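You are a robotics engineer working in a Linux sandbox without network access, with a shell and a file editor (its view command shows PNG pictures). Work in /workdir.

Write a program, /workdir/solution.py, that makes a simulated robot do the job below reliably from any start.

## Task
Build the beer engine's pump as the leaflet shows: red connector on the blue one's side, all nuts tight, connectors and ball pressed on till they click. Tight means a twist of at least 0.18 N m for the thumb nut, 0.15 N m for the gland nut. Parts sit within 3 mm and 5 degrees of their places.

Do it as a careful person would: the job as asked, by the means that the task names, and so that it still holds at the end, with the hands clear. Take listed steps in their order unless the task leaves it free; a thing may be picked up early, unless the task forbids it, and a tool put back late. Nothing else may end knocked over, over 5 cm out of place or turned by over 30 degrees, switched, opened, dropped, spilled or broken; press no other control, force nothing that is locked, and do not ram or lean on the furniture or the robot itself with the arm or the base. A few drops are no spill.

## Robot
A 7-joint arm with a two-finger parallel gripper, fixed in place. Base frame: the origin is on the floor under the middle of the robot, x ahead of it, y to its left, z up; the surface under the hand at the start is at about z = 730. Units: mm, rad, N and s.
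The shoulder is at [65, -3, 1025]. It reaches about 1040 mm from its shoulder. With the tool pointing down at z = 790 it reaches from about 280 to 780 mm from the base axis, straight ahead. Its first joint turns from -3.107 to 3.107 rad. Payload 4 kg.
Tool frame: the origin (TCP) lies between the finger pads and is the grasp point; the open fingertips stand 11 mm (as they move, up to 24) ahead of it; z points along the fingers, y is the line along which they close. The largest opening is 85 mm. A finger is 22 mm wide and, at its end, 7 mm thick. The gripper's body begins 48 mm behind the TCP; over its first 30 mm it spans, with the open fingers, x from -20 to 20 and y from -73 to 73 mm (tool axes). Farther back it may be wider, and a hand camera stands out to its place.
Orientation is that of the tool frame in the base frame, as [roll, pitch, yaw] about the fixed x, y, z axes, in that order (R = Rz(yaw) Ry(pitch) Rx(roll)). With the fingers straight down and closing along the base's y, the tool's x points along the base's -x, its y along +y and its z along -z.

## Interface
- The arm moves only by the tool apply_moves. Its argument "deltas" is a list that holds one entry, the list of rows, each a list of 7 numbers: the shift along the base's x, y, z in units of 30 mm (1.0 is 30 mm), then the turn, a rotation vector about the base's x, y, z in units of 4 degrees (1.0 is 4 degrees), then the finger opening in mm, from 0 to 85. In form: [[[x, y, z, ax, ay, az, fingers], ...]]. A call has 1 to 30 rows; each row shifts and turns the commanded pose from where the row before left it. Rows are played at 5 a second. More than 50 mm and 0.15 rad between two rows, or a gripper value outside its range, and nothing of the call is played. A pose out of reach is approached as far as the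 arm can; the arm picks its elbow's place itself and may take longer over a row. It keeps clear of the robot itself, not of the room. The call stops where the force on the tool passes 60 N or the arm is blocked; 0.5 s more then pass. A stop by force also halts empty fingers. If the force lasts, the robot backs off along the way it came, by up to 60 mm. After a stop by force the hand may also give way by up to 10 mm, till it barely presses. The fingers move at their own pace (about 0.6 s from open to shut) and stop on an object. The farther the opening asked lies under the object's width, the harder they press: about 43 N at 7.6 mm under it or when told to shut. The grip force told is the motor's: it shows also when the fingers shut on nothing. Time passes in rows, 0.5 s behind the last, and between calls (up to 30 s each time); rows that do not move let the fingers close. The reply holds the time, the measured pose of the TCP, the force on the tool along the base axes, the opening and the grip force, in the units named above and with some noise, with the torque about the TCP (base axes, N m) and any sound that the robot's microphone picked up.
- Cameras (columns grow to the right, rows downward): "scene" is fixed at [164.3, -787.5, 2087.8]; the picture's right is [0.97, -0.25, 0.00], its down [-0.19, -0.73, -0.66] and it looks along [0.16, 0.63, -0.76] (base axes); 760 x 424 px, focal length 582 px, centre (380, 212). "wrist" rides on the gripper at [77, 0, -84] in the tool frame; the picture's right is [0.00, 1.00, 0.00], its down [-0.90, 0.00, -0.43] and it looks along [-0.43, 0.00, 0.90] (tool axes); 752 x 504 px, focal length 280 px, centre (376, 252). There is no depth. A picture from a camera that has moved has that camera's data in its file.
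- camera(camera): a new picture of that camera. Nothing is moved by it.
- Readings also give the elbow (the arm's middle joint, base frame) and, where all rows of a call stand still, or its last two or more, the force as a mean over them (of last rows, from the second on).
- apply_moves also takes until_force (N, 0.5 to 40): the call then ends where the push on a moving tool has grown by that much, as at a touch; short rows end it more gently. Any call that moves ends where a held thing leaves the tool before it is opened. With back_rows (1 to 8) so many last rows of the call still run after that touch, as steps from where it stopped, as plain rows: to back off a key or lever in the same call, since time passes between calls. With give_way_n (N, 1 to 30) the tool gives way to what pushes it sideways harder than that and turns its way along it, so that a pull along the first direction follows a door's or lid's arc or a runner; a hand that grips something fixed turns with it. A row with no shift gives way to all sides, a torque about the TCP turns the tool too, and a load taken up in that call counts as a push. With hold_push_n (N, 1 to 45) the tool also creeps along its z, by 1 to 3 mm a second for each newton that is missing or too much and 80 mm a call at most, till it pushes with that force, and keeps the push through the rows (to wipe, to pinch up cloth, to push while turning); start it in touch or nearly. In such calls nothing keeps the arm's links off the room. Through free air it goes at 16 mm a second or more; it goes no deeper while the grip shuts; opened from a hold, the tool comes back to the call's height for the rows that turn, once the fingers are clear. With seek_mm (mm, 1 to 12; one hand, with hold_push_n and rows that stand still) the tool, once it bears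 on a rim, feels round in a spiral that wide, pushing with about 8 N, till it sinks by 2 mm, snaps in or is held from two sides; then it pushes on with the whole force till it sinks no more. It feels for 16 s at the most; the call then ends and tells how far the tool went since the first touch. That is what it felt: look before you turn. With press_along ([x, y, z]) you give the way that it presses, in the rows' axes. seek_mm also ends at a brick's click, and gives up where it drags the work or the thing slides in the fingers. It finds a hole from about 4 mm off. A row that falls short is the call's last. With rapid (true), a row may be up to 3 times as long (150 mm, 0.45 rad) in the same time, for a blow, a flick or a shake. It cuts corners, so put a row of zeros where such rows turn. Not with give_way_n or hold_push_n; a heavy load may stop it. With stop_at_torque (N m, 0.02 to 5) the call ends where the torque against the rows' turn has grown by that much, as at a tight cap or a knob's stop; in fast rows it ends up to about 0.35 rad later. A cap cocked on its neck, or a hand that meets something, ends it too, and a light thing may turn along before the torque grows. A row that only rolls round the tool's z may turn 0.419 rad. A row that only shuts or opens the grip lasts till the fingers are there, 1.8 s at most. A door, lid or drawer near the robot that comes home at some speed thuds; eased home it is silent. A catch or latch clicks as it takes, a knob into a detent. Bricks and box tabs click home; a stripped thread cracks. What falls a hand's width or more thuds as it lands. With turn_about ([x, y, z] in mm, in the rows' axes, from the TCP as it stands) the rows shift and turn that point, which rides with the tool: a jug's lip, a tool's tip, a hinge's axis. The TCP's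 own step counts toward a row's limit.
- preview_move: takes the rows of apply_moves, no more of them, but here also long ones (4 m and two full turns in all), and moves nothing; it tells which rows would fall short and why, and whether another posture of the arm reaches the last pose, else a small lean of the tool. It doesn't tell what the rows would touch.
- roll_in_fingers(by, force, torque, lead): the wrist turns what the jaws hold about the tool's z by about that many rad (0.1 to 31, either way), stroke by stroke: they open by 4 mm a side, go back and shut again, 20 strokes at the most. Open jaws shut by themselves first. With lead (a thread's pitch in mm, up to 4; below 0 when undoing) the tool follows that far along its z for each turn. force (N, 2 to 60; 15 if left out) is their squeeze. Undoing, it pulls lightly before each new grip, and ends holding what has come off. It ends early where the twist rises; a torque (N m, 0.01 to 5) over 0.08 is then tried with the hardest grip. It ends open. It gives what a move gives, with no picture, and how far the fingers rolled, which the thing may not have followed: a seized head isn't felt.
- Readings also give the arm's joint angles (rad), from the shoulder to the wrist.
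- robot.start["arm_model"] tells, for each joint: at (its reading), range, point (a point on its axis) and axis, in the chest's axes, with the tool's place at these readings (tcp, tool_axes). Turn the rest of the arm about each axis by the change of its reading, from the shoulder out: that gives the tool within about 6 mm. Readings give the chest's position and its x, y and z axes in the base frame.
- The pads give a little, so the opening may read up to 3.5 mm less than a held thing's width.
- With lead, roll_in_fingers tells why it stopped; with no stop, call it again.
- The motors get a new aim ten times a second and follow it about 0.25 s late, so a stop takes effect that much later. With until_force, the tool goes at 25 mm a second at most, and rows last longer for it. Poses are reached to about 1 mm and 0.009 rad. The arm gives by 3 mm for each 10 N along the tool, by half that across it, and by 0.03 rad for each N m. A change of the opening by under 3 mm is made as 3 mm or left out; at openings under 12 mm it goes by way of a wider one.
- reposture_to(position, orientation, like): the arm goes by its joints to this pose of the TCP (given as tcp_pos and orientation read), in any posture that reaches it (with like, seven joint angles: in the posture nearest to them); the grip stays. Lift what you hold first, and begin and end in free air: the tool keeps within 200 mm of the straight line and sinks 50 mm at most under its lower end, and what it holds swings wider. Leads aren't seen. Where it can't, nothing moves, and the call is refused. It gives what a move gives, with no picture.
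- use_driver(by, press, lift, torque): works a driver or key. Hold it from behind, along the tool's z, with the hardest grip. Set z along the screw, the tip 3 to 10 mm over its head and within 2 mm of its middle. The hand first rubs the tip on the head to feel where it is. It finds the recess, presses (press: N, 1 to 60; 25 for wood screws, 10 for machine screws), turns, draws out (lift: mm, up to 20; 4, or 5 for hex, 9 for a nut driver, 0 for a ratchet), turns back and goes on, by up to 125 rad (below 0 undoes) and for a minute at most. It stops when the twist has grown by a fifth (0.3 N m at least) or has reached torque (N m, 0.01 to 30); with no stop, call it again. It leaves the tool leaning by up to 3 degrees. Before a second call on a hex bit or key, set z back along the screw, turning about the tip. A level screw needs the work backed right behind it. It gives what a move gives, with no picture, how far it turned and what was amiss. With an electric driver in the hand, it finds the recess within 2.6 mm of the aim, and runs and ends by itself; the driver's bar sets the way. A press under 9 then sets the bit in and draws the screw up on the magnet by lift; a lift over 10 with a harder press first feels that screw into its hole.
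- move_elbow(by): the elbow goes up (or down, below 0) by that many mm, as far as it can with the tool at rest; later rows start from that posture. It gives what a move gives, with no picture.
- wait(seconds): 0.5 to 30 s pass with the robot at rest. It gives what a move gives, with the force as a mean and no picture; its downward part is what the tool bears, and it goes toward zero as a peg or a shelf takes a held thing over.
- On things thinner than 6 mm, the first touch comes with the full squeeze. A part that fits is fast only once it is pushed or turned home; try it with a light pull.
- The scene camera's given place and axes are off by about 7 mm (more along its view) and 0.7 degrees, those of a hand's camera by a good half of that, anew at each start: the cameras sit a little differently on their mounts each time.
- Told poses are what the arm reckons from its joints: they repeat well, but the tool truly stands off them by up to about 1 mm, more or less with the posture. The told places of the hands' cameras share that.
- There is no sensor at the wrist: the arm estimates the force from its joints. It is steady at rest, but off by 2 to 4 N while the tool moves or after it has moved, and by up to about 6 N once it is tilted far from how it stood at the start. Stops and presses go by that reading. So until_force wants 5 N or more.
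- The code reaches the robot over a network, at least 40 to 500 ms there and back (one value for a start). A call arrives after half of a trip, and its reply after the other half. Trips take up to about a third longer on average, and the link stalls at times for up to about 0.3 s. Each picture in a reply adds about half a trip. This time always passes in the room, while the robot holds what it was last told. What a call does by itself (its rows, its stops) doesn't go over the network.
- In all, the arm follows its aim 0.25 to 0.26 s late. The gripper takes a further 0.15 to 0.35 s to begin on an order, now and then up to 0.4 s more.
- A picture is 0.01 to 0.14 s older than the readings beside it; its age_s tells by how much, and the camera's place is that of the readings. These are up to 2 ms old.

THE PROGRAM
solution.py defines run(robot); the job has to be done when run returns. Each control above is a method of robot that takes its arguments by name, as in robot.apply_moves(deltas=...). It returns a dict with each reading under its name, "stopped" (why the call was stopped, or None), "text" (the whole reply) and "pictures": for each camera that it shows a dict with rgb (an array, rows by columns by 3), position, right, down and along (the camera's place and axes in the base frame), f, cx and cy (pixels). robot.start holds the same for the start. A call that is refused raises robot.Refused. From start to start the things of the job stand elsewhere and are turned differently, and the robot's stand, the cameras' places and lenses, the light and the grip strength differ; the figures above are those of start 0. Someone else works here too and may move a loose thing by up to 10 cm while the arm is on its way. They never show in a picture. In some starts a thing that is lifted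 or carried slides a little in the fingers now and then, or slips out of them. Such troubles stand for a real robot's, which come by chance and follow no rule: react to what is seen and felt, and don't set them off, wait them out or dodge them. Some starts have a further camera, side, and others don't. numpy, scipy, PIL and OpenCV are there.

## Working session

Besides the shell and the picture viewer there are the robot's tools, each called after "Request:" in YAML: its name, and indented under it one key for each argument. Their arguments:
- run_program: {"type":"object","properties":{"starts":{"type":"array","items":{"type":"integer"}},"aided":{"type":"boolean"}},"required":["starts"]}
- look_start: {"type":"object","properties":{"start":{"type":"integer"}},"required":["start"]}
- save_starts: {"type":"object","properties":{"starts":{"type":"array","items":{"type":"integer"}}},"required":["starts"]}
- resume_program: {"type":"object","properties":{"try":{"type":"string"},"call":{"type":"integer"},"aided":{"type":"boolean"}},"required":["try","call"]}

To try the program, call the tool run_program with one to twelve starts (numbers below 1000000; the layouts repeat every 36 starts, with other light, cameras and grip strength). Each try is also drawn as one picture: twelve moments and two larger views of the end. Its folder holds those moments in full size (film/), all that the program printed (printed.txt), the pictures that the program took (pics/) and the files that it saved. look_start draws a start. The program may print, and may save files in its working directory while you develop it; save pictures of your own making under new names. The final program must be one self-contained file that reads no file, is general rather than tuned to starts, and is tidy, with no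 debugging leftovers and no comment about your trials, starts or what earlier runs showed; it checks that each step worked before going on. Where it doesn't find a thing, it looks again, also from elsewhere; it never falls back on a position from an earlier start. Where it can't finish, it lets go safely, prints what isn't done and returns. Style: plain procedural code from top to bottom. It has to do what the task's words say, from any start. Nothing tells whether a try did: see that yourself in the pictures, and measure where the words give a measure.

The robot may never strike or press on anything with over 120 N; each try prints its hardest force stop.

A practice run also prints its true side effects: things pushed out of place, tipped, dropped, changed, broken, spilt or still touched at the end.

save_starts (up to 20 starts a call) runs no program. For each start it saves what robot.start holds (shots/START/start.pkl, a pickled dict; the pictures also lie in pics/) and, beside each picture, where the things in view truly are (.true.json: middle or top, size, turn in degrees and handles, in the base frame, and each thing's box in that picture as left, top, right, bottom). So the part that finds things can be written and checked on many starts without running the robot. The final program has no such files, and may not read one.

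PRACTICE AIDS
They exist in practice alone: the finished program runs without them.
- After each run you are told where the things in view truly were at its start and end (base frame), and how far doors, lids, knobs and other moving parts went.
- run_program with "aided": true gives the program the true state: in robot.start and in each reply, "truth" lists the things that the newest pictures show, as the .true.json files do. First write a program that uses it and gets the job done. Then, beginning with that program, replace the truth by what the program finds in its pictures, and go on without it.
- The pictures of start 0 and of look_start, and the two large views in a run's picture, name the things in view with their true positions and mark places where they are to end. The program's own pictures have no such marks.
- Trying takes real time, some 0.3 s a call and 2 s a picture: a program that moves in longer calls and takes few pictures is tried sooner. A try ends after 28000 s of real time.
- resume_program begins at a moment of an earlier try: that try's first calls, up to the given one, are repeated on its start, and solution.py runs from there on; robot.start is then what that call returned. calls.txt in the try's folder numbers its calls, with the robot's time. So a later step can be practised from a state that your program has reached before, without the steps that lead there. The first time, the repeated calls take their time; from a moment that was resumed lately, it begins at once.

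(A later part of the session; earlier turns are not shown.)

```bash
cd /workdir; wc -l src/*.py; grep -n "def " src/*.py | head -150
```

```text
  352 src/a_motion.py
  104 src/b_shapes.py
  210 src/c_vision.py
  205 src/d_search.py
  445 src/e_handling.py
  439 src/f_steps.py
 1755 total
src/a_motion.py:29:def wrap(a):
src/a_motion.py:33:def heading(a):
src/a_motion.py:37:def turn(vector):
src/a_motion.py:41:def about_z(a):
src/a_motion.py:46:def bearing(p):
src/a_motion.py:50:def distance_out(p):
src/a_motion.py:54:def polar(a, r, z):
src/a_motion.py:58:def hand_axes(yaw, lean=0.0):
src/a_motion.py:64:def yaw_of(R):
src/a_motion.py:68:def joints_for(p, R):
src/a_motion.py:84:def reachable(p, R):
src/a_motion.py:90:def finger_reach(opening):
src/a_motion.py:97:def hand_points(opening):
src/a_motion.py:119:def column(p, top, radius=0.0, half=(0.0, 0.0), yaw=0.0):
src/a_motion.py:124:def beside(points, one):
src/a_motion.py:131:def columns_near(points, columns, margin):
src/a_motion.py:138:def gap_to(points, columns, least=40.0):
src/a_motion.py:149:def hand_gap(p, R, opening, columns):
src/a_motion.py:158:def note(reply, follow=False):
src/a_motion.py:171:def nearest_of(poses):
src/a_motion.py:176:def play(poses, grip=None, **options):
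src/a_motion.py:197:def between(p0, R0, p1, R1, step=40.0, swing=0.13):
src/a_motion.py:203:def move(p, R=None, grip=None, step=40.0, **options):
src/a_motion.py:209:def shift(by, step=20.0, **options):
src/a_motion.py:213:def set_grip(opening):
src/a_motion.py:217:def pause(seconds=0.5):
src/a_motion.py:221:def settle(p, R, point=np.zeros(3), within=0.5):
src/a_motion.py:233:def change_posture(p, R):
src/a_motion.py:244:def drawn_in(p, R, z):
src/a_motion.py:252:def swing_path(p0, R0, p1, R1):
src/a_motion.py:272:def upright_path(p, R, z0, z1):
src/a_motion.py:277:def rise(by):
src/a_motion.py:281:def clear_height(p, R, skin, columns, floor):
src/a_motion.py:291:def route(p0, R0, p1, R1, skin):
src/a_motion.py:306:def twisted():
src/a_motion.py:312:def untwist(z, goals):
src/a_motion.py:323:def travel(p, R, grip=None):
src/b_shapes.py:5:def rod(radius, low, high, x=0.0, y=0.0):
src/b_shapes.py:9:def slab(x0, x1, y0, y1, low, high):
src/b_shapes.py:13:def rim(radius, height, x=0.0, y=0.0, facing=1):
src/b_shapes.py:18:def globe(radius, height):
src/b_shapes.py:93:def kind_of(name):
src/b_shapes.py:97:def height_of(kind):
src/b_shapes.py:102:def stance(R):
src/c_vision.py:4:def aim_camera(view, trim):
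src/c_vision.py:11:def make_view(picture, p, R, opening):
src/c_vision.py:34:def look():
src/c_vision.py:40:def project(view, points):
src/c_vision.py:45:def read(image, pixels):
src/c_vision.py:53:def light_at(view, pixels):
src/c_vision.py:57:def hidden(points, eye, shape, slack=0.25):
src/c_vision.py:87:def in_sight(view, points, screens=()):
src/c_vision.py:95:def outline(shape, eye, gap):
src/c_vision.py:99:    def circle(middle, radius, axes=np.eye(3)):
src/c_vision.py:104:    def line(a, b):
src/c_vision.py:137:def edges_in(view, shape, p, R, screens=(), gap=2.5):
src/c_vision.py:144:def across(view, points, along):
src/c_vision.py:151:def nearest_edges(view, pixels, normals, reach):
src/c_vision.py:167:def fit(shape, p, R, views, slack, screens=(), reaches=(4, 2, 1.2, 1), trim=False):
src/c_vision.py:177:    def placed(x):
src/c_vision.py:184:    def misses(x):
src/d_search.py:4:def tint(light):
src/d_search.py:8:def likeness(tints, kind):
src/d_search.py:15:def cells(middle, span, size, height):
src/d_search.py:20:def tints_at(views, points, screens=()):
src/d_search.py:34:def circles_at(views, grid, radius):
src/d_search.py:49:def best_views(views, p, count, screens):
src/d_search.py:56:def agreement(views, shape, p, R, shifts, screens=()):
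src/d_search.py:72:def paint(views, kind, p, R, screens=()):
src/d_search.py:85:def resting_poses(name, spot):
src/d_search.py:99:def foot_of(kind, p, R):
src/d_search.py:105:def refit(name, p, R, views, shaded=False):
src/d_search.py:121:def sure_enough(kind, sure):
src/d_search.py:125:def search(name, views, middle, span, layers=None):
src/d_search.py:165:def learn_bench(views):
src/d_search.py:173:def map_room(views):
src/e_handling.py:4:def on_pump(x, y, height):
src/e_handling.py:8:def pump_parts(but=None):
src/e_handling.py:14:def screens_but(name):
src/e_handling.py:20:def floor_at(points):
src/e_handling.py:30:def columns_of(kind, p, R):
src/e_handling.py:50:def obstacles(but=None):
src/e_handling.py:55:def stray_columns():
src/e_handling.py:61:def held_pose():
src/e_handling.py:66:def load_points():
src/e_handling.py:77:def viewpoint(target, distance, yaw, lean=0.0, back=0.23):
src/e_handling.py:83:def look_from(poses, grip=None):
src/e_handling.py:100:def sweep():
src/e_handling.py:109:def look_round(spot, distance, swings):
src/e_handling.py:115:def find(name):
src/e_handling.py:136:def confirm(name, views):
src/e_handling.py:158:def standing_hold(kind, lean):
src/e_handling.py:168:def standing_grasps(kind, pose, lean):
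src/e_handling.py:175:def low_grasp(point, room_under, yaw, lean, width):
src/e_handling.py:183:def lying_grasp(kind, pose, lean, swing):
src/e_handling.py:191:def grasps(kind, pose, lean):
src/e_handling.py:203:def best_pose(choices, columns, headroom, least=2.0):
src/e_handling.py:217:def best_grasp(name, pose, choices):
src/e_handling.py:226:def any_grasp(name):
src/e_handling.py:234:def check_hold(view):
src/e_handling.py:250:def follow_slide(view):
src/e_handling.py:269:def take(name, choose):
src/e_handling.py:313:def hand_for(p, R):
src/e_handling.py:319:def levelled(Q, least=-np.pi):
src/e_handling.py:324:def let_go(opening, by=40, back=0):
src/e_handling.py:333:def free_spots(name, near):
src/e_handling.py:348:def set_down(axes, suits=lambda pose: True):
src/e_handling.py:373:def as_held(spot):
src/e_handling.py:378:def take_anyhow(name):
src/e_handling.py:393:def move_aside(name, suits=lambda pose: True):
src/e_handling.py:400:def raising_grasp(name, pose):
src/e_handling.py:408:def stand_up(name):
src/e_handling.py:410:    def top_to_robot(spot):
src/e_handling.py:431:def take_standing(name, lean, suits=lambda grasp: True):
src/e_handling.py:433:    def grasp_at(pose):
src/f_steps.py:19:def refit_pump(views, slack=4.0):
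src/f_steps.py:29:def inspect(height, swings=(-0.9, 0.9)):
src/f_steps.py:49:def survey():
src/f_steps.py:94:def within_reach(p, R):
src/f_steps.py:102:def draw_base_nearer():
src/f_steps.py:137:def clear_pump():
src/f_steps.py:150:def fitting_poses(kind, t, A, point, spins=None):
src/f_steps.py:159:def best_fitting(kind, t, A, spot, entry, seat):
src/f_steps.py:167:def take_to_fit(name, spot, entry, seat):
src/f_steps.py:179:def sight(kind, spot, views):
src/f_steps.py:201:def height_held():
src/f_steps.py:205:def hold_at(xy, height, step=12.0):
src/f_steps.py:216:def lower(height, force=7, step=3.0):
src/f_steps.py:222:def bring(name, spot, entry, seat):
src/f_steps.py:249:def feel_in(xy, start, aim, enough, force=7):
src/f_steps.py:263:def screw_tight(kind):
src/f_steps.py:277:def press(forces):
src/f_steps.py:286:def seen_in_place(name, swings=(-0.9, 0.9)):
src/f_steps.py:300:def tighten_again(name):
src/f_steps.py:322:def tighten_all(kind):
src/f_steps.py:329:def press_home(name):
src/f_steps.py:345:def put_on(name, spot, entry, seat):
src/f_steps.py:378:def do_step(name, spot, entry, seat):
src/f_steps.py:397:def free_hand():
src/f_steps.py:408:def persist(what, action, *arguments):
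src/f_steps.py:423:def run(robot):
```

```bash
cd /workdir; cat src/d_search.py
```

```text
# ---------------------------------------------------------------- finding things

def tint(light):
    return np.stack([light[..., 0] - light[..., 1], light[..., 2] - light[..., 1], light.mean(-1)], -1)


def likeness(tints, kind):
    colour = np.array(COLOURS[kind], np.float32)
    alike = np.exp(-0.5 * (((tints - room["tint"] - colour[:3]) / colour[3:]) ** 2).sum(-1))
    glaring = kind in ("paper", "base", "piston", "top block", "thumb nut")
    return np.maximum(alike, np.float32(0.7 * glaring) * (tints[..., 2] > np.log(240)))


def cells(middle, span, size, height):
    steps = np.arange(-span, span + 1, size)
    return np.stack(np.meshgrid(middle[0] + steps, middle[1] + steps, [TABLE + height]), -1)[:, :, 0].astype(np.float32)


def tints_at(views, points, screens=()):
    """The colour that the views show at these points, near views counting most; far off where none shows it."""
    total, weights = np.zeros(points.shape, np.float32), np.full(points.shape[:-1], 1e-9, np.float32)
    for view in views:
        pixels = project(view, points)
        weight = read(view["clear"], pixels) * (300 / np.linalg.norm(points - view["eye"], axis=-1)) ** 5
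        if screens:
            near = (weight > 0) & (np.linalg.norm(points - screens[0][1], axis=-1) < 200)
            weight[near] *= 0.01 + in_sight(view, points[near], screens) if near.any() else 1
        total += light_at(view, pixels) * weight[..., None]
        weights += weight
    return tint(total / weights[..., None])


def circles_at(views, grid, radius):
    """How plainly the views show a level circle of this radius round each cell of the grid."""
    total, weights = 0, 1e-9
    for view in views:
        pixels = project(view, grid)
        light = light_at(view, pixels).mean(2)
        slope = cv2.Sobel(light, -1, 1, 0, scale=1 / 8) + 1j * cv2.Sobel(light, -1, 0, 1, scale=1 / 8)
        weight = cv2.erode(read(view["clear"], pixels), None) * (300 / np.linalg.norm(grid - view["eye"], axis=-1)) ** 3
        total, weights = total + weight * slope ** 2 / (abs(slope) ** 2 + 4 * view["floor"] ** 2), weights + weight
    offsets = cells([0, 0], 35, 2.5, 0) @ [1, 1j, 0]
    ring = np.exp(-0.5 * ((abs(offsets) - radius) / 2) ** 2)
    kernel, grain = ring / ring.sum() * np.exp(2j * np.angle(offsets)), total / weights
    return cv2.filter2D(grain.real, -1, kernel.real) + cv2.filter2D(grain.imag, -1, kernel.imag)


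def best_views(views, p, count, screens):
    """The views that show a point best."""
    around = p + np.array([[8, 0, 0], [-8, 0, 0], [0, 8, 0], [0, -8, 0]])
    seen = [view for view in views if in_sight(view, around).all() and in_sight(view, around, screens).sum() > 1]
    return sorted(seen, key=lambda view: np.linalg.norm(view["eye"] - p))[:count]


def agreement(views, shape, p, R, shifts, screens=()):
    """For each shift of a placed shape, how well the grain of the pictures runs along its edges."""
    total, count = np.zeros(len(shifts)), 1e-9
    for view in views:
        points, along = edges_in(view, shape, p, R, screens, 4.0)
        if len(points):
            placed = points @ R.T + p
            n = across(view, placed, along @ R.T)[1]
            for first in range(0, len(shifts), 256):
                some = slice(first, first + 256)
                grain = read(view["grain"], project(view, placed + shifts[some, None]))
                total[some] += grain[..., 0] @ (n[:, 0] ** 2 - n[:, 1] ** 2) + grain[..., 1] @ (2 * n[:, 0] * n[:, 1])
            count += len(points)
    return total / count


def paint(views, kind, p, R, screens=()):
    """How well the pictures show a part's colour at this pose."""
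    inner, outer, height = FACES[kind]
    points = np.array([r * heading(a) + UP * height for a in np.arange(0, 6.28, 0.3) for r in np.linspace(inner, outer, 3)])
    points = points @ R.T + p
    shares = []
    for view in views:
        seen = points[in_sight(view, points, screens)]
        if len(seen) > 8:
            shares.append(likeness(tint(light_at(view, project(view, seen))), kind).mean())
    return np.mean(shares) if shares else 0.0


def resting_poses(name, spot):
    """The poses in which a part may rest on a spot."""
    kind = kind_of(name)
    turned = [about_z(yaw) for yaw in (np.arange(0, 6.28, 0.12) if kind in ("base", "top block") else [0])]
    poses = [(spot, R) for R in turned]
    if kind in CLICKING or kind in LYING and name in fallen:
        tilt, height, middle, _ = LYING[kind]
        axes = [about_z(yaw) @ turn([0, tilt, 0]) for yaw in np.arange(0, 6.28, 0.04 if kind == "piston" else 0.26)]
        poses += [(spot + UP * height - R[:, 2] * middle, R) for R in axes]
    if kind in OVERTURNING and name in fallen:
        poses += [(spot + UP * height_of(kind), R @ turn([0, np.pi, 0])) for R in turned[:14]]
    return poses


def foot_of(kind, p, R):
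    """The spot on which a part rests."""
    middle = p + R[:, 2] * (LYING[kind][2] if stance(R) == "lying" else 0)
    return np.array([middle[0], middle[1], floor_at(middle)])


def refit(name, p, R, views, shaded=False):
    """Fits a loose part anew. Gives its pose and how sure that is; in the hand's shade its colour counts less."""
    kind, others = kind_of(name), screens_but(name)
    turns = 0.1 if kind in ("base", "top block") or stance(R) == "lying" else 0
    p, R, share = fit(SHAPES[kind], p, R, views, [4, 4, 0, 0, 0, turns], others)
    if SHAPES[kind] is CONNECTOR and stance(R) == "lying":
        other_way = fit(CONNECTOR, p + R[:, 2] * 2 * LYING[kind][2], about_z(np.pi) @ R, views, [4, 4, 0, 0, 0, turns], others)
        if other_way[2] > share + 0.02:
            p, R, share = other_way
    if kind == "top block" and stance(R) == "standing":
        R = max((R @ about_z(quarter * np.pi / 2) for quarter in range(4)),
                key=lambda Q: agreement(views, [NIPPLE], p, Q, np.zeros((1, 3)), others)[0])
    least = 0.78 if shaded or kind == "barrel" or kind == "piston" and name in fallen else 0.6 * (name in fallen)
    return p, R, share * np.clip(0.1 + 2.5 * paint(views, kind, p, R, others), least, 1.0)


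def sure_enough(kind, sure):
    return sure > {"barrel": 0.36, "ball": 0.5}.get(kind, 0.42)


def search(name, views, middle, span, layers=None):
    """Where the views show this part within span of middle. Gives its pose and how sure that is."""
    kind, others, grid = kind_of(name), screens_but(name), cells(middle, span, 2.5, 0)
    inner, outer, height = FACES[kind]
    height = 10 if height < 15 or kind in CLICKING else 20
    taken = obstacles(name)
    if name in fallen:
        flat = [one for other, pose in things.items() if other in SOFT for one in columns_of(other, *pose)]
        taken = [one for one in taken if one not in flat]
    if name in fallen and kind not in ("barrel", "piston", "top block"):
        grid[..., 2] = floor_at(grid)
    layers = {} if layers is None else layers
    if height not in layers:
        layers[height] = tints_at(views, grid + np.float32(UP * height), others)
    big = kind in ("base", "top block")
    out = np.linalg.norm(cells([0, 0], 125 if big else 50, 2.5, 0)[..., :2], axis=2)
    face, around = (out >= inner - 1) & (out <= outer + 1), abs(out - (2.3 * outer if big else outer + 16)) < 4
    score = cv2.filter2D(likeness(layers[height], kind), -1, face / face.sum() - around / around.sum())
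    bench = cv2.filter2D(likeness(layers[height], "bench"), -1, around / around.sum())
    score *= np.sqrt(np.maximum(bench, 0.2 * (name in fallen)))
    if kind == "barrel" and views:   # glass takes on the room's colours, so it is sought by its mouth too
        score += np.maximum(circles_at(views, grid + UP * height_of(kind), 23.5), 0)
    score *= cv2.fillConvexPoly(np.zeros(score.shape, np.uint8), ((room["outline"] - grid[0, 0, :2]) / 2.5).astype(np.int32), 1)
    shifts = cells([0, 0], *((18, 3) if big or kind == "barrel" else (10, 2)), -TABLE).reshape(-1, 3)
    found = [(None, None, 0.0)]
    while len(found) < 7 and score.max() > 0.02 and found[-1][2] < 0.66:
        row, col = np.unravel_index(score.argmax(), score.shape)
        cv2.circle(score, (int(col), int(row)), int(max(outer, 16) / 2.5), 0.0, -1)
        spot = grid[row, col].astype(float)
        if gap_to(spot[None] + UP * 5, taken) < 3:
            continue
        near, poses = best_views(views, spot + UP * height, 4, others), resting_poses(name, spot)
        scores = np.array([agreement(near[:3], SHAPES[kind], p, R, shifts, others) for p, R in poses])
        fits = [refit(name, poses[i][0] + shifts[scores[i].argmax()], poses[i][1], near)
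                for i in np.argsort(-scores.max(1))[:5]]
        p, R, sure = max(fits, key=lambda one: one[2])
        found.append((p, R, sure * (gap_to(foot_of(kind, p, R)[None] + UP * 5, taken) >= 3)))
    return max(found, key=lambda one: one[2])


def learn_bench(views):
    """The bench top's colour is the commonest one in front of the robot."""
    points = np.array([polar(a, r, TABLE) for a in np.arange(-0.1, 1.0, 0.03) for r in range(380, 680, 15)])
    tints = tints_at(views, points)
    alike = (abs(tints[:, None] - tints) < [0.02, 0.02, 0.2]).all(2)
    room["tint"] = np.median(tints[alike[alike.sum(1).argmax()]], 0)


def map_room(views):
    """Finds the bench's outline, and the leaflet and the carton on it."""
    grid = cells([550, 170], 850, 5, 0)
    tints = tints_at(views, grid)
    bench = cv2.morphologyEx((likeness(tints, "bench") > 0.3).astype(np.uint8), cv2.MORPH_OPEN, np.ones((3, 3)))
    _, labels = cv2.connectedComponents(bench)
    ahead = labels[(bench > 0) & (np.linalg.norm(grid[..., :2] - [450, 200], axis=2) < 250)]
    bench = labels == np.bincount(ahead).argmax()
    hull = cv2.convexHull(cv2.findNonZero(bench.astype(np.uint8)))
    inside = cv2.fillConvexPoly(np.zeros(bench.shape, np.uint8), hull, 1)
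    room["outline"] = np.ascontiguousarray(grid[hull[:, 0, 1], hull[:, 0, 0], :2])
    paper = likeness(tints, "paper").astype(np.float32)
    offsets = cells([0, 0], 260, 5, 0)
    best = (0.0,)
    for yaw in np.arange(-0.6, 1.6, 0.02):
        deep, side = offsets @ heading(yaw), abs(offsets @ heading(yaw + np.pi / 2))
        sheet = (deep > 0) & (deep < 30) & (side < 210)
        front = (deep > -22) & (deep < -4) & (side < 210) | (deep > -22) & (deep < 8) & (side > 222) & (side < 255)
        score = (cv2.filter2D(paper * inside, -1, sheet / sheet.sum())
                 * cv2.filter2D(bench.astype(np.float32), -1, front / front.sum()))
        if score.max() > best[0]:
            best = (score.max(), grid.reshape(-1, 3)[score.argmax()], yaw)
    room["columns"] = []
    if best[0] > 0.35:
        _, foot, yaw = best
        room["columns"] = [column(foot + heading(yaw) * (deep + 100), 2 * deep + 30, 0, (103, 222), yaw)
                           for deep in range(0, 135, 15)]
    brown = cv2.morphologyEx((likeness(tints, "carton") > 0.3).astype(np.uint8), cv2.MORPH_OPEN, np.ones((9, 9)))
    count, labels = cv2.connectedComponents(brown)
    for label in range(1, count):
        if (cv2.erode(inside, np.ones((5, 5))) * (labels == label)).sum() > 30:
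            middle, size, degrees = cv2.minAreaRect(np.ascontiguousarray(grid[labels == label][:, :2]))
            room["columns"].append(column(middle, 105, 8, np.array(size) / 2, np.radians(degrees)))
```

```bash
cd /workdir; cat src/e_handling.py
```

```text
# ---------------------------------------------------------------- what stands where

def on_pump(x, y, height):
    return pump["p"] + pump["R"] @ [x, y, height]


def pump_parts(but=None):
    """The base and the fitted parts, each as kind, place and axes."""
    places = {"base": (0, 0, 0), **pump["fitted"]} if "p" in pump else {}
    return [(kind_of(name), on_pump(*place), pump["R"]) for name, place in places.items() if name != but]


def screens_but(name):
    """The placed shapes that may hide a part: the pump and what the hand holds."""
    parts = pump_parts(name) + ([(kind_of(arm["held"]), *held_pose())] if arm["held"] else [])
    return [(SHAPES[kind], p, R) for kind, p, R in parts]


def floor_at(points):
    """The z of the table under these points, or of a flat face of the pump where there is one."""
    z = np.full(points.shape[:-1], TABLE)
    for kind, p, R in pump_parts():
        x, y, _ = np.moveaxis((points - p) @ R, -1, 0)
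        for _, x0, x1, y0, y1, _, high in (piece for piece in SHAPES[kind] if piece[0] == "slab"):
            z = np.where((x0 < x) & (x < x1) & (y0 < y) & (y < y1), np.maximum(z, p[2] + high), z)
    return z


def columns_of(kind, p, R):
    columns = []
    for what, *size in SHAPES[kind]:
        if what == "slab":
            middle, half = p + R @ np.add(size[1::2], size[0::2]) / 2, np.subtract(size[1::2], size[0::2]) / 2
            columns.append(column(middle, middle[2] - TABLE + half[2] + 1.5, 0.5, half, np.arctan2(R[1, 0], R[0, 0])))
        elif what == "globe":
            middle = p + R[:, 2] * size[1]
            columns.append(column(middle, middle[2] - TABLE + size[0], size[0]))
        elif what != "rim":
            radius, low, high, x, y = size
            a, b = p + R @ [x, y, low], p + R @ [x, y, high]
            if stance(R) != "lying":
                columns.append(column(b, max(a[2], b[2]) - TABLE + 2, radius + 0.3))
            else:
                columns.append(column((a + b) / 2, max(a[2], b[2]) - TABLE + radius, 0, ((high - low) / 2, radius),
                                      np.arctan2(R[1, 2], R[0, 2])))
    return columns


def obstacles(but=None):
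    parts = pump_parts(but) + [(kind_of(name), *pose) for name, pose in things.items() if name not in (but, arm["held"], "base")]
    return room["columns"] + [one for part in parts for one in columns_of(*part)]


def stray_columns():
    """Columns that cover wherever a loose part may have been put meanwhile."""
    return [[*one[:3], one[3] + 100, *one[4:]] for name, pose in things.items() if name != arm["held"]
            for one in columns_of(kind_of(name), *pose)]


def held_pose():
    t, Q = arm["hold"]
    return arm["p"] + arm["R"] @ t, arm["R"] @ Q


def load_points():
    """Points on the held part, in the tool frame."""
    if not arm["held"]:
        return np.zeros((0, 3))
    t, Q = arm["hold"]
    shape = SHAPES[kind_of(arm["held"])]
    return np.vstack([outline(shape, eye, 6)[0] for eye in (Q[2] * 500 + 1, -Q[2] * 500 + 1)] + [np.zeros(3)]) @ Q.T + t


# ---------------------------------------------------------------- looking about

def viewpoint(target, distance, yaw, lean=0.0, back=0.23):
    """The pose from which the camera sees the target, back rad off the fingers' direction."""
    R = hand_axes(yaw, lean)
    return target - R @ [77 - distance * np.sin(back), 0, distance * np.cos(back) - 84], R


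def look_from(poses, grip=None):
    """A view from each of these poses that can be taken up, raised where something stands in the way."""
    views = []
    for p, R in poses:
        skin, columns = np.vstack([hand_points(85 if grip is None else grip), load_points()]) @ R.T, obstacles()
        p = next((q for q in (drawn_in(p, R, p[2] + up) for up in range(0, 300, 10))
                  if gap_to(skin + q, columns) > 20 and reachable(q, R)), None)
        if p is not None:
            try:
                travel(p, R, grip)
            except Trouble:
                if arm["held"] or np.linalg.norm(arm["force"]) > 25:
                    raise
            views.append(look())
    return views


def sweep():
    """Views of the whole bench from fairly near."""
    poses = []
    for r, lean, angles in ((660, 0.35, np.arange(1.6, -0.9, -0.3)), (430, 0.25, np.arange(-0.8, 1.6, 0.4))):
        poses += [(polar(a, r, TABLE + 240), hand_axes(a, lean)) for a in angles
                  if cv2.pointPolygonTest(room["outline"], tuple(polar(a, r + 40, 0)[:2]), False) > 0]
    return look_from(poses, 85)


def look_round(spot, distance, swings):
    """Views of a spot from these sides."""
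    lean = np.clip((distance_out(spot) - 550) / 500, 0, 0.6)
    return look_from([viewpoint(spot, distance, bearing(spot) + swing, lean) for swing in swings], 85)


def find(name):
    """Looks for a part round about its last place, then all over the bench, and makes sure of it from near."""
    kind = kind_of(name)
    spots = [things.pop(name)[0]] if name in things else []
    spots += [fallen[name], pump["p"]] if name in fallen else []
    for spot in spots + [None]:
        views = sweep() if spot is None else look_round(spot, 330, (-1.8, -0.6, 0.6, 1.8) if name in fallen else (-0.6, 0.6))
        p, R, sure = search(name, views, *IN_REACH) if spot is None else search(name, views, spot, 220)
        if sure > 0.3 and name != "base":
            things[name] = p, R
            views = look_round(foot_of(kind, p, R), 170 + height_of(kind) / 2, (-1.2, 0, 1.2))
            del things[name]
            q, Q, near = refit(name, p, R, views)
            p, R, sure = max((q, Q, max(near, 0.6 * near + 0.4 * sure)), search(name, views, p, 170), key=lambda one: one[2])
        if sure_enough(kind, sure):
            things[name] = p, R
            return
    fallen.setdefault(name, spots[0] if spots else pump["p"])
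    raise Trouble("it is not to be found")


def confirm(name, views):
    """Fits a part anew to these views. Tells whether it still is about where it was."""
    kind = kind_of(name)
    p, R, sure = refit(name, *things[name], views, True)
    if not sure_enough(kind, sure):
        elsewhere = search(name, views, things[name][0], 170)
        if sure_enough(kind, elsewhere[2] - 0.05) and elsewhere[2] > sure + 0.2:
            p, R, sure = elsewhere
        if sure < 0.33:
            find(name)
            return False
    same = np.linalg.norm(p - things[name][0]) < 4 and np.linalg.norm(R - things[name][1]) < 0.2
    things[name] = p, R
    return same


# ---------------------------------------------------------------- taking and setting down

ROUND = np.radians(np.arange(0, 360, 10))
FAR_LEANS = (0.0, 0.2, -0.2, 0.35, -0.35, 0.5, 0.62, 0.74, 0.85, 0.95)


def standing_hold(kind, lean):
    """Where a standing part's bottom lies in the tool frame when it is taken with this lean."""
    tip, _, width, _ = GRIPS[kind]
    if kind in RINGS and lean:
        tip = 1.5
    x = -np.clip(lean / 0.3, -1, 1) * 6.6
    up = np.array([np.sin(lean), 0, -np.cos(lean)])
    return np.array([x, 0, finger_reach(width)]) - up * (tip + (11 - abs(x)) * abs(np.sin(lean)))


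def standing_grasps(kind, pose, lean):
    """Ways to take a standing part: the tool's pose, the opening before, the width held."""
    for yaw in ROUND + np.arctan2(pose[1][1, 0], pose[1][0, 0]):
        R = hand_axes(yaw, lean)
        yield pose[0] - R @ standing_hold(kind, lean), R, GRIPS[kind][1], GRIPS[kind][2]


def low_grasp(point, room_under, yaw, lean, width):
    """A grasp round a point of a toppled part, with the fingertips as deep as the room under it allows."""
    R, height = hand_axes(yaw, lean), room_under - 1.2
    x = -np.clip(lean / 0.6, -1, 1) * (11 - min(height / 1.35, 6))
    deep = (height - (11 - abs(x)) * abs(np.sin(lean))) / np.cos(lean)
    return point - R @ [x, 0, finger_reach(width) - min(deep, 12)], R, width + 18, width


def lying_grasp(kind, pose, lean, swing):
    """A way to take a lying part, the camera turned by swing from its top end: by its sides or by its ends."""
    p, A = pose
    along, width = (height_of(kind) / 2, height_of(kind)) if abs(np.sin(swing)) > 0.7 else (LYING[kind][3], GRIPS[kind][2])
    point = p + A[:, 2] * along
    return low_grasp(point, point[2] - floor_at(point), np.arctan2(A[1, 2], A[0, 2]) + swing, lean, width)


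def grasps(kind, pose, lean):
    """The ways to take a part with this lean, however it rests."""
    if stance(pose[1]) == "standing":
        return list(standing_grasps(kind, pose, lean))
    if stance(pose[1]) == "overturned":
        width, deep = OVERTURNING[kind]
        return [low_grasp(pose[0] - UP * deep / 2 + 3 * lean * heading(yaw), deep / 2, yaw, lean, width) for yaw in ROUND]
    swings = [0, np.pi] + [np.pi / 2, -np.pi / 2] * (20 < height_of(kind) < 45)
    swings += [0.25, -0.25, np.pi + 0.25, np.pi - 0.25] * (kind in CLICKING and lean > 0.3)
    return [lying_grasp(kind, pose, lean, swing) for swing in swings]


def best_pose(choices, columns, headroom, least=2.0):
    """Of these choices (place, axes, opening, ...), the clearest one within reach, or None."""
    best, most = None, -np.inf
    for choice in choices:
        p, R, opening = choice[:3]
        if reachable(p, R) and reachable(p + UP * headroom, R):
            gap, (joints, stretch) = hand_gap(p, R, opening, columns), joints_for(p, R)
            failures = sum(np.linalg.norm(p - q) < 150 and np.linalg.norm(R - Q) < 0.4 for q, Q in arm["failed poses"])
            worth = min(gap, 12) - abs(joints[4:]) @ [2, 0, 1] - max(stretch - 705, 0) / 10 - 20 * failures
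            if gap > least and worth > most:
                best, most = choice, worth
    return best


def best_grasp(name, pose, choices):
    kind = kind_of(name)
    own = [one for one in columns_of(kind, *pose) if kind in ("base", "top block")
           and one[3] > 1 and np.hypot(one[0] - pose[0][0], one[1] - pose[0][1]) > 9]
    floor = TABLE if kind == "base" else floor_at(pose[0])
    columns = [one for one in obstacles(name) + own if one[2] > floor + 2]
    return best_pose(choices, columns, 65 if kind in ("barrel", "piston") else 40)


def any_grasp(name):
    for lean in FAR_LEANS:
        grasp = best_grasp(name, things[name], grasps(kind_of(name), things[name], lean))
        if grasp:
            return grasp
    return None


def check_hold(view):
    """Makes sure that the held part is still in the fingers. Gives its pose as the view shows it, and how well."""
    name, kind = arm["held"], kind_of(arm["held"])
    slack, reaches = (1.5, (5, 3, 2, 1.2, 1)) if kind in RINGS else (0.7, (3, 2, 1.2, 1))
    p, R, share = fit(SHAPES[kind], *held_pose(), [view], [slack, slack, 0, 0, 0, 0.03 * (kind == "top block")], (), reaches)
    if kind in RINGS and share < 0.55:
        fallen[name] = arm["p"] * [1, 1, 0] + UP * TABLE
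        raise Trouble("it does not show on the fingers")
    if kind not in RINGS and (arm["width"] < arm["held width"] - 4 or arm["reply"]["grip_force"] < 0.8):
        fallen[name] = arm["p"] * [1, 1, 0] + UP * TABLE
        arm["held"] = None
        del things[name]
        raise Trouble("it slipped out of the fingers")
    return p, R, share


def follow_slide(view):
    """Measures the hold anew where the part has slid or turned a little in the fingers. More than that is trouble."""
    kind, firm = kind_of(arm["held"]), check_hold(view)
    shape, (p, R), square = SHAPES[kind], held_pose(), kind == "top block"
    near = max((fit(shape, firm[0] - UP * down, about_z(spin) @ R, [view], [0.7, 0.7, 2, 0.02, 0.02, 0.05 * square], (), (3, 2, 1.2, 1))
                for down in (0, 3, 6) for spin in ((0, -0.08, 0.08) if square else (0,))), key=lambda one: one[2])
    shifts = np.array([[x, 0, z] for x in range(-10, 11) for z in range(-10, 11)]) @ arm["R"].T
    pads = arm["p"] + arm["R"][:, 2] * 18
    tipped = [(pads + T @ (p - pads), T @ R) for T in (turn(arm["R"][:, 1] * a) for a in np.arange(-0.32, 0.33, 0.08))]
    scores = np.array([agreement([view], shape, q, Q, shifts) for q, Q in tipped])
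    i, j = np.unravel_index(scores.argmax(), scores.shape)
    far = fit(shape, tipped[i][0] + shifts[j], tipped[i][1], [view], [2, 2, 2, 0.04, 0.04, 0.05 * square], (), (3, 2, 1.2, 1))
    q, Q, share = far if far[2] > near[2] + 0.2 else near
    if share < 0.65 * arm["held share"] or np.linalg.norm(q - p) > 9 or Q[:, 2] @ R[:, 2] < np.cos(0.08):
        raise Trouble("it has slid in the fingers")
    if np.linalg.norm(q - p) > 2.6 or square and np.linalg.norm(q - p) + 40 * np.linalg.norm(Q - R) > 1.6:
        arm["hold"] = (q - arm["p"]) @ arm["R"], arm["R"].T @ Q


def take(name, choose):
    """Looks at a part, grips it by the grasp that choose() gives, and lifts it. False where there is no grasp."""
    kind = kind_of(name)
    for _ in range(6):
        grasp = choose()
        if grasp is None:
            return False
        p, R, opening, width = grasp
        t, Q = (things[name][0] - p) @ R, R.T @ things[name][1]
        views = (look_from([(p - R[:, 2] * 125, R)], opening)
                 or look_from([viewpoint(things[name][0], 220, yaw_of(R), 0.3)], opening)
                 or look_from([viewpoint(things[name][0], 300, bearing(p), 0.4)], opening))
        if not confirm(name, views):
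            continue
        over = max(one[2] for one in columns_of(kind, *things[name])) + finger_reach(opening) + 16 - p[2]
        travel(drawn_in(things[name][0] - R @ t, R, p[2] + min(over, 60)), R)
        views.append(look())
        if not (confirm(name, views[-1:]) and confirm(name, views)):
            continue
        R = things[name][1] @ Q.T
        p = things[name][0] - R @ t
        if move(p + UP * 3, R, step=10, until_force=12):
            rise(40)
            continue
        settle(p + UP * 3, R)
        shift(-UP * 3)
        set_grip(width - SOFT[kind] if kind in SOFT else 0)
        pause()
        if abs(arm["width"] - width) > 4 or arm["reply"]["grip_force"] < 1 and kind not in RINGS:
            set_grip(opening)
            rise(40)
            find(name)
            continue
        arm["held"], arm["held width"], arm["opening"] = name, arm["width"], opening
        middle = (things[name][0] - arm["p"]) @ arm["R"]
        arm["hold"] = np.array([t[0] if kind in RINGS else middle[0], t[1], middle[2]]), Q
        if kind != "base":
            shift(UP * 28, step=7)
            p, R, arm["held share"] = check_hold(look())
            arm["hold"] = (p - arm["p"]) @ arm["R"], arm["R"].T @ R
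        return True
    raise Trouble("it could not be gripped")


def hand_for(p, R):
    """The tool's pose that gives the held part this pose."""
    t, Q = arm["hold"]
    return p - R @ Q.T @ t, R @ Q.T


def levelled(Q, least=-np.pi):
    """The axes of a part held as Q, with the camera toward the base's x and the tool leant to set the part upright."""
    return hand_axes(0, max(np.arctan2(Q[0, 2], -Q[2, 2]), least)) @ Q


def let_go(opening, by=40, back=0):
    """Opens the fingers and lifts them; from under a part that leans on them they first draw back."""
    arm["held"] = None
    set_grip(opening)
    if back:
        shift(-arm["R"][:, 2] * back, until_force=12)
    rise(by)


def free_spots(name, near):
    """Places on the bench with room round them, the better ones first."""
    columns = obstacles(name) + room["kept free"]
    size = max(one[3] + np.hypot(one[4], one[5]) for one in columns_of(kind_of(name), *things[name]))
    ranked = []
    for spot in (polar(a, r, TABLE) for r in range(380, 661, 20) for a in np.arange(-0.7, 1.5, 20 / r)):
        if cv2.pointPolygonTest(room["outline"], (spot[0], spot[1]), True) > size + 45:
            gaps = np.array([gap_to(spot[None], [one], 200) for one in columns]) - size
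            space = min((gaps - [0.4 * (one[2] - TABLE) for one in columns]).min(), 70)
            if gaps.min() > 12:
                ranked.append((space - 50 * (space < 10) - np.linalg.norm(spot - near) / 25
                               - abs(distance_out(spot) - 540) / 12, spot))
    return [spot for _, spot in sorted(ranked, key=lambda one: -one[0])]


def set_down(axes, suits=lambda pose: True):
    """Sets the held part on a free spot, with one of these axes(spot), in a pose that suits."""
    name, (t, Q) = arm["held"], arm["hold"]
    columns, middle = obstacles(), height_of(kind_of(name)) / 2
    skin = hand_points(arm["width"])
    load = np.vstack([load_points(), skin[skin[:, 2] > 0] + [0, 0, 0.5]])
    for spot in free_spots(name, things[name][0])[:400]:
        choices = []
        for A in axes(spot):
            p, R = hand_for(spot - A[:, 2] * middle, A)
            p = p + UP * (TABLE - (load @ R[2]).min() - p[2])
            choices.append((p, R, arm["opening"], (p + R @ t, A)))
        choice = best_pose(choices, columns, 45, 4.0)
        if choice and suits(choice[3]):
            break
    else:
        return False
    p, R, opening, pose = choice
    travel(p + UP * 20, R)
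    move(p + UP * 5, step=8, until_force=8) or shift(-UP * 6, step=1.5, until_force=6)
    things[name] = pose
    let_go(opening, back=75 * (name == "top block" and stance(pose[1]) == "lying"))
    return True


def as_held(spot):
    """The held part's axes as they were on the bench, turned every way."""
    return [about_z(yaw) @ things[arm["held"]][1] for yaw in ROUND]


def take_anyhow(name):
    """Takes a part by any grasp; a neighbour that stands in the hand's way is put aside first."""
    for other in sorted(set(things) - {name}, key=lambda other: np.linalg.norm(things[other][0] - things[name][0])):
        if take(name, lambda: any_grasp(name)):
            return
        if np.linalg.norm(things[other][0] - things[name][0]) < 220 and take(other, lambda: any_grasp(other)):
            room["kept free"].append(column(things[name][0], 0, 150))
            done = set_down(as_held)
            room["kept free"].pop()
            if not done:
                raise Trouble("there is no room to clear the way")
    if not take(name, lambda: any_grasp(name)):
        raise Trouble("the hand cannot get at it")


def move_aside(name, suits=lambda pose: True):
    """Takes a part in any way and sets it where it suits, or at least nearer to hand."""
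    take_anyhow(name)
    if not (set_down(as_held, suits) or set_down(as_held)):
        raise Trouble("there is no room to set it down")


def raising_grasp(name, pose):
    """A slanting grasp from which a toppled part can be turned upright, or over its edge."""
    kind = kind_of(name)
    if stance(pose[1]) == "lying":
        return best_grasp(name, pose, [lying_grasp(kind, pose, 0.9, np.pi), lying_grasp(kind, pose, -0.68, 0)])
    return best_grasp(name, pose, grasps(kind, pose, 1.08)) if stance(pose[1]) == "overturned" else None


def stand_up(name):
    """Stands a toppled part on its bottom."""
    def top_to_robot(spot):
        A = things[name][1]
        return [about_z(bearing(spot) + np.pi + off - np.arctan2(A[1, 2], A[0, 2])) @ A for off in (0, 0.3, -0.3)]

    for _ in range(7):
        if stance(things[name][1]) == "standing":
            return
        if take(name, lambda: raising_grasp(name, things[name])):
            in_two_stages = stance(things[name][1]) == "overturned" and kind_of(name) in LYING
            raised = levelled(arm["hold"][1], -0.49 if in_two_stages else -0.81)
            if set_down(lambda spot: [about_z(yaw) @ raised for yaw in ROUND]) and name not in CLICKING:
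                find(name)
        elif stance(things[name][1]) != "standing":
            take_anyhow(name)
            if not set_down(top_to_robot, lambda pose: raising_grasp(name, pose)):
                set_down(as_held)
        if arm["held"]:
            raise Trouble("there is no room to set it down")
    raise Trouble("it could not be stood up")


def take_standing(name, lean, suits=lambda grasp: True):
    """Takes a part upright with this lean; first stands it up or brings it nearer where that is needed."""
    def grasp_at(pose):
        choices = [one for one in standing_grasps(kind_of(name), pose, lean) if suits((pose, one))]
        return best_grasp(name, pose, choices) if stance(pose[1]) == "standing" else None

    if name not in things:
        find(name)
    for _ in range(4):
        stand_up(name)
        if take(name, lambda: grasp_at(things[name])):
            return
        if stance(things[name][1]) == "standing":
            move_aside(name, grasp_at)
    raise Trouble("no grasp for it was found")
```

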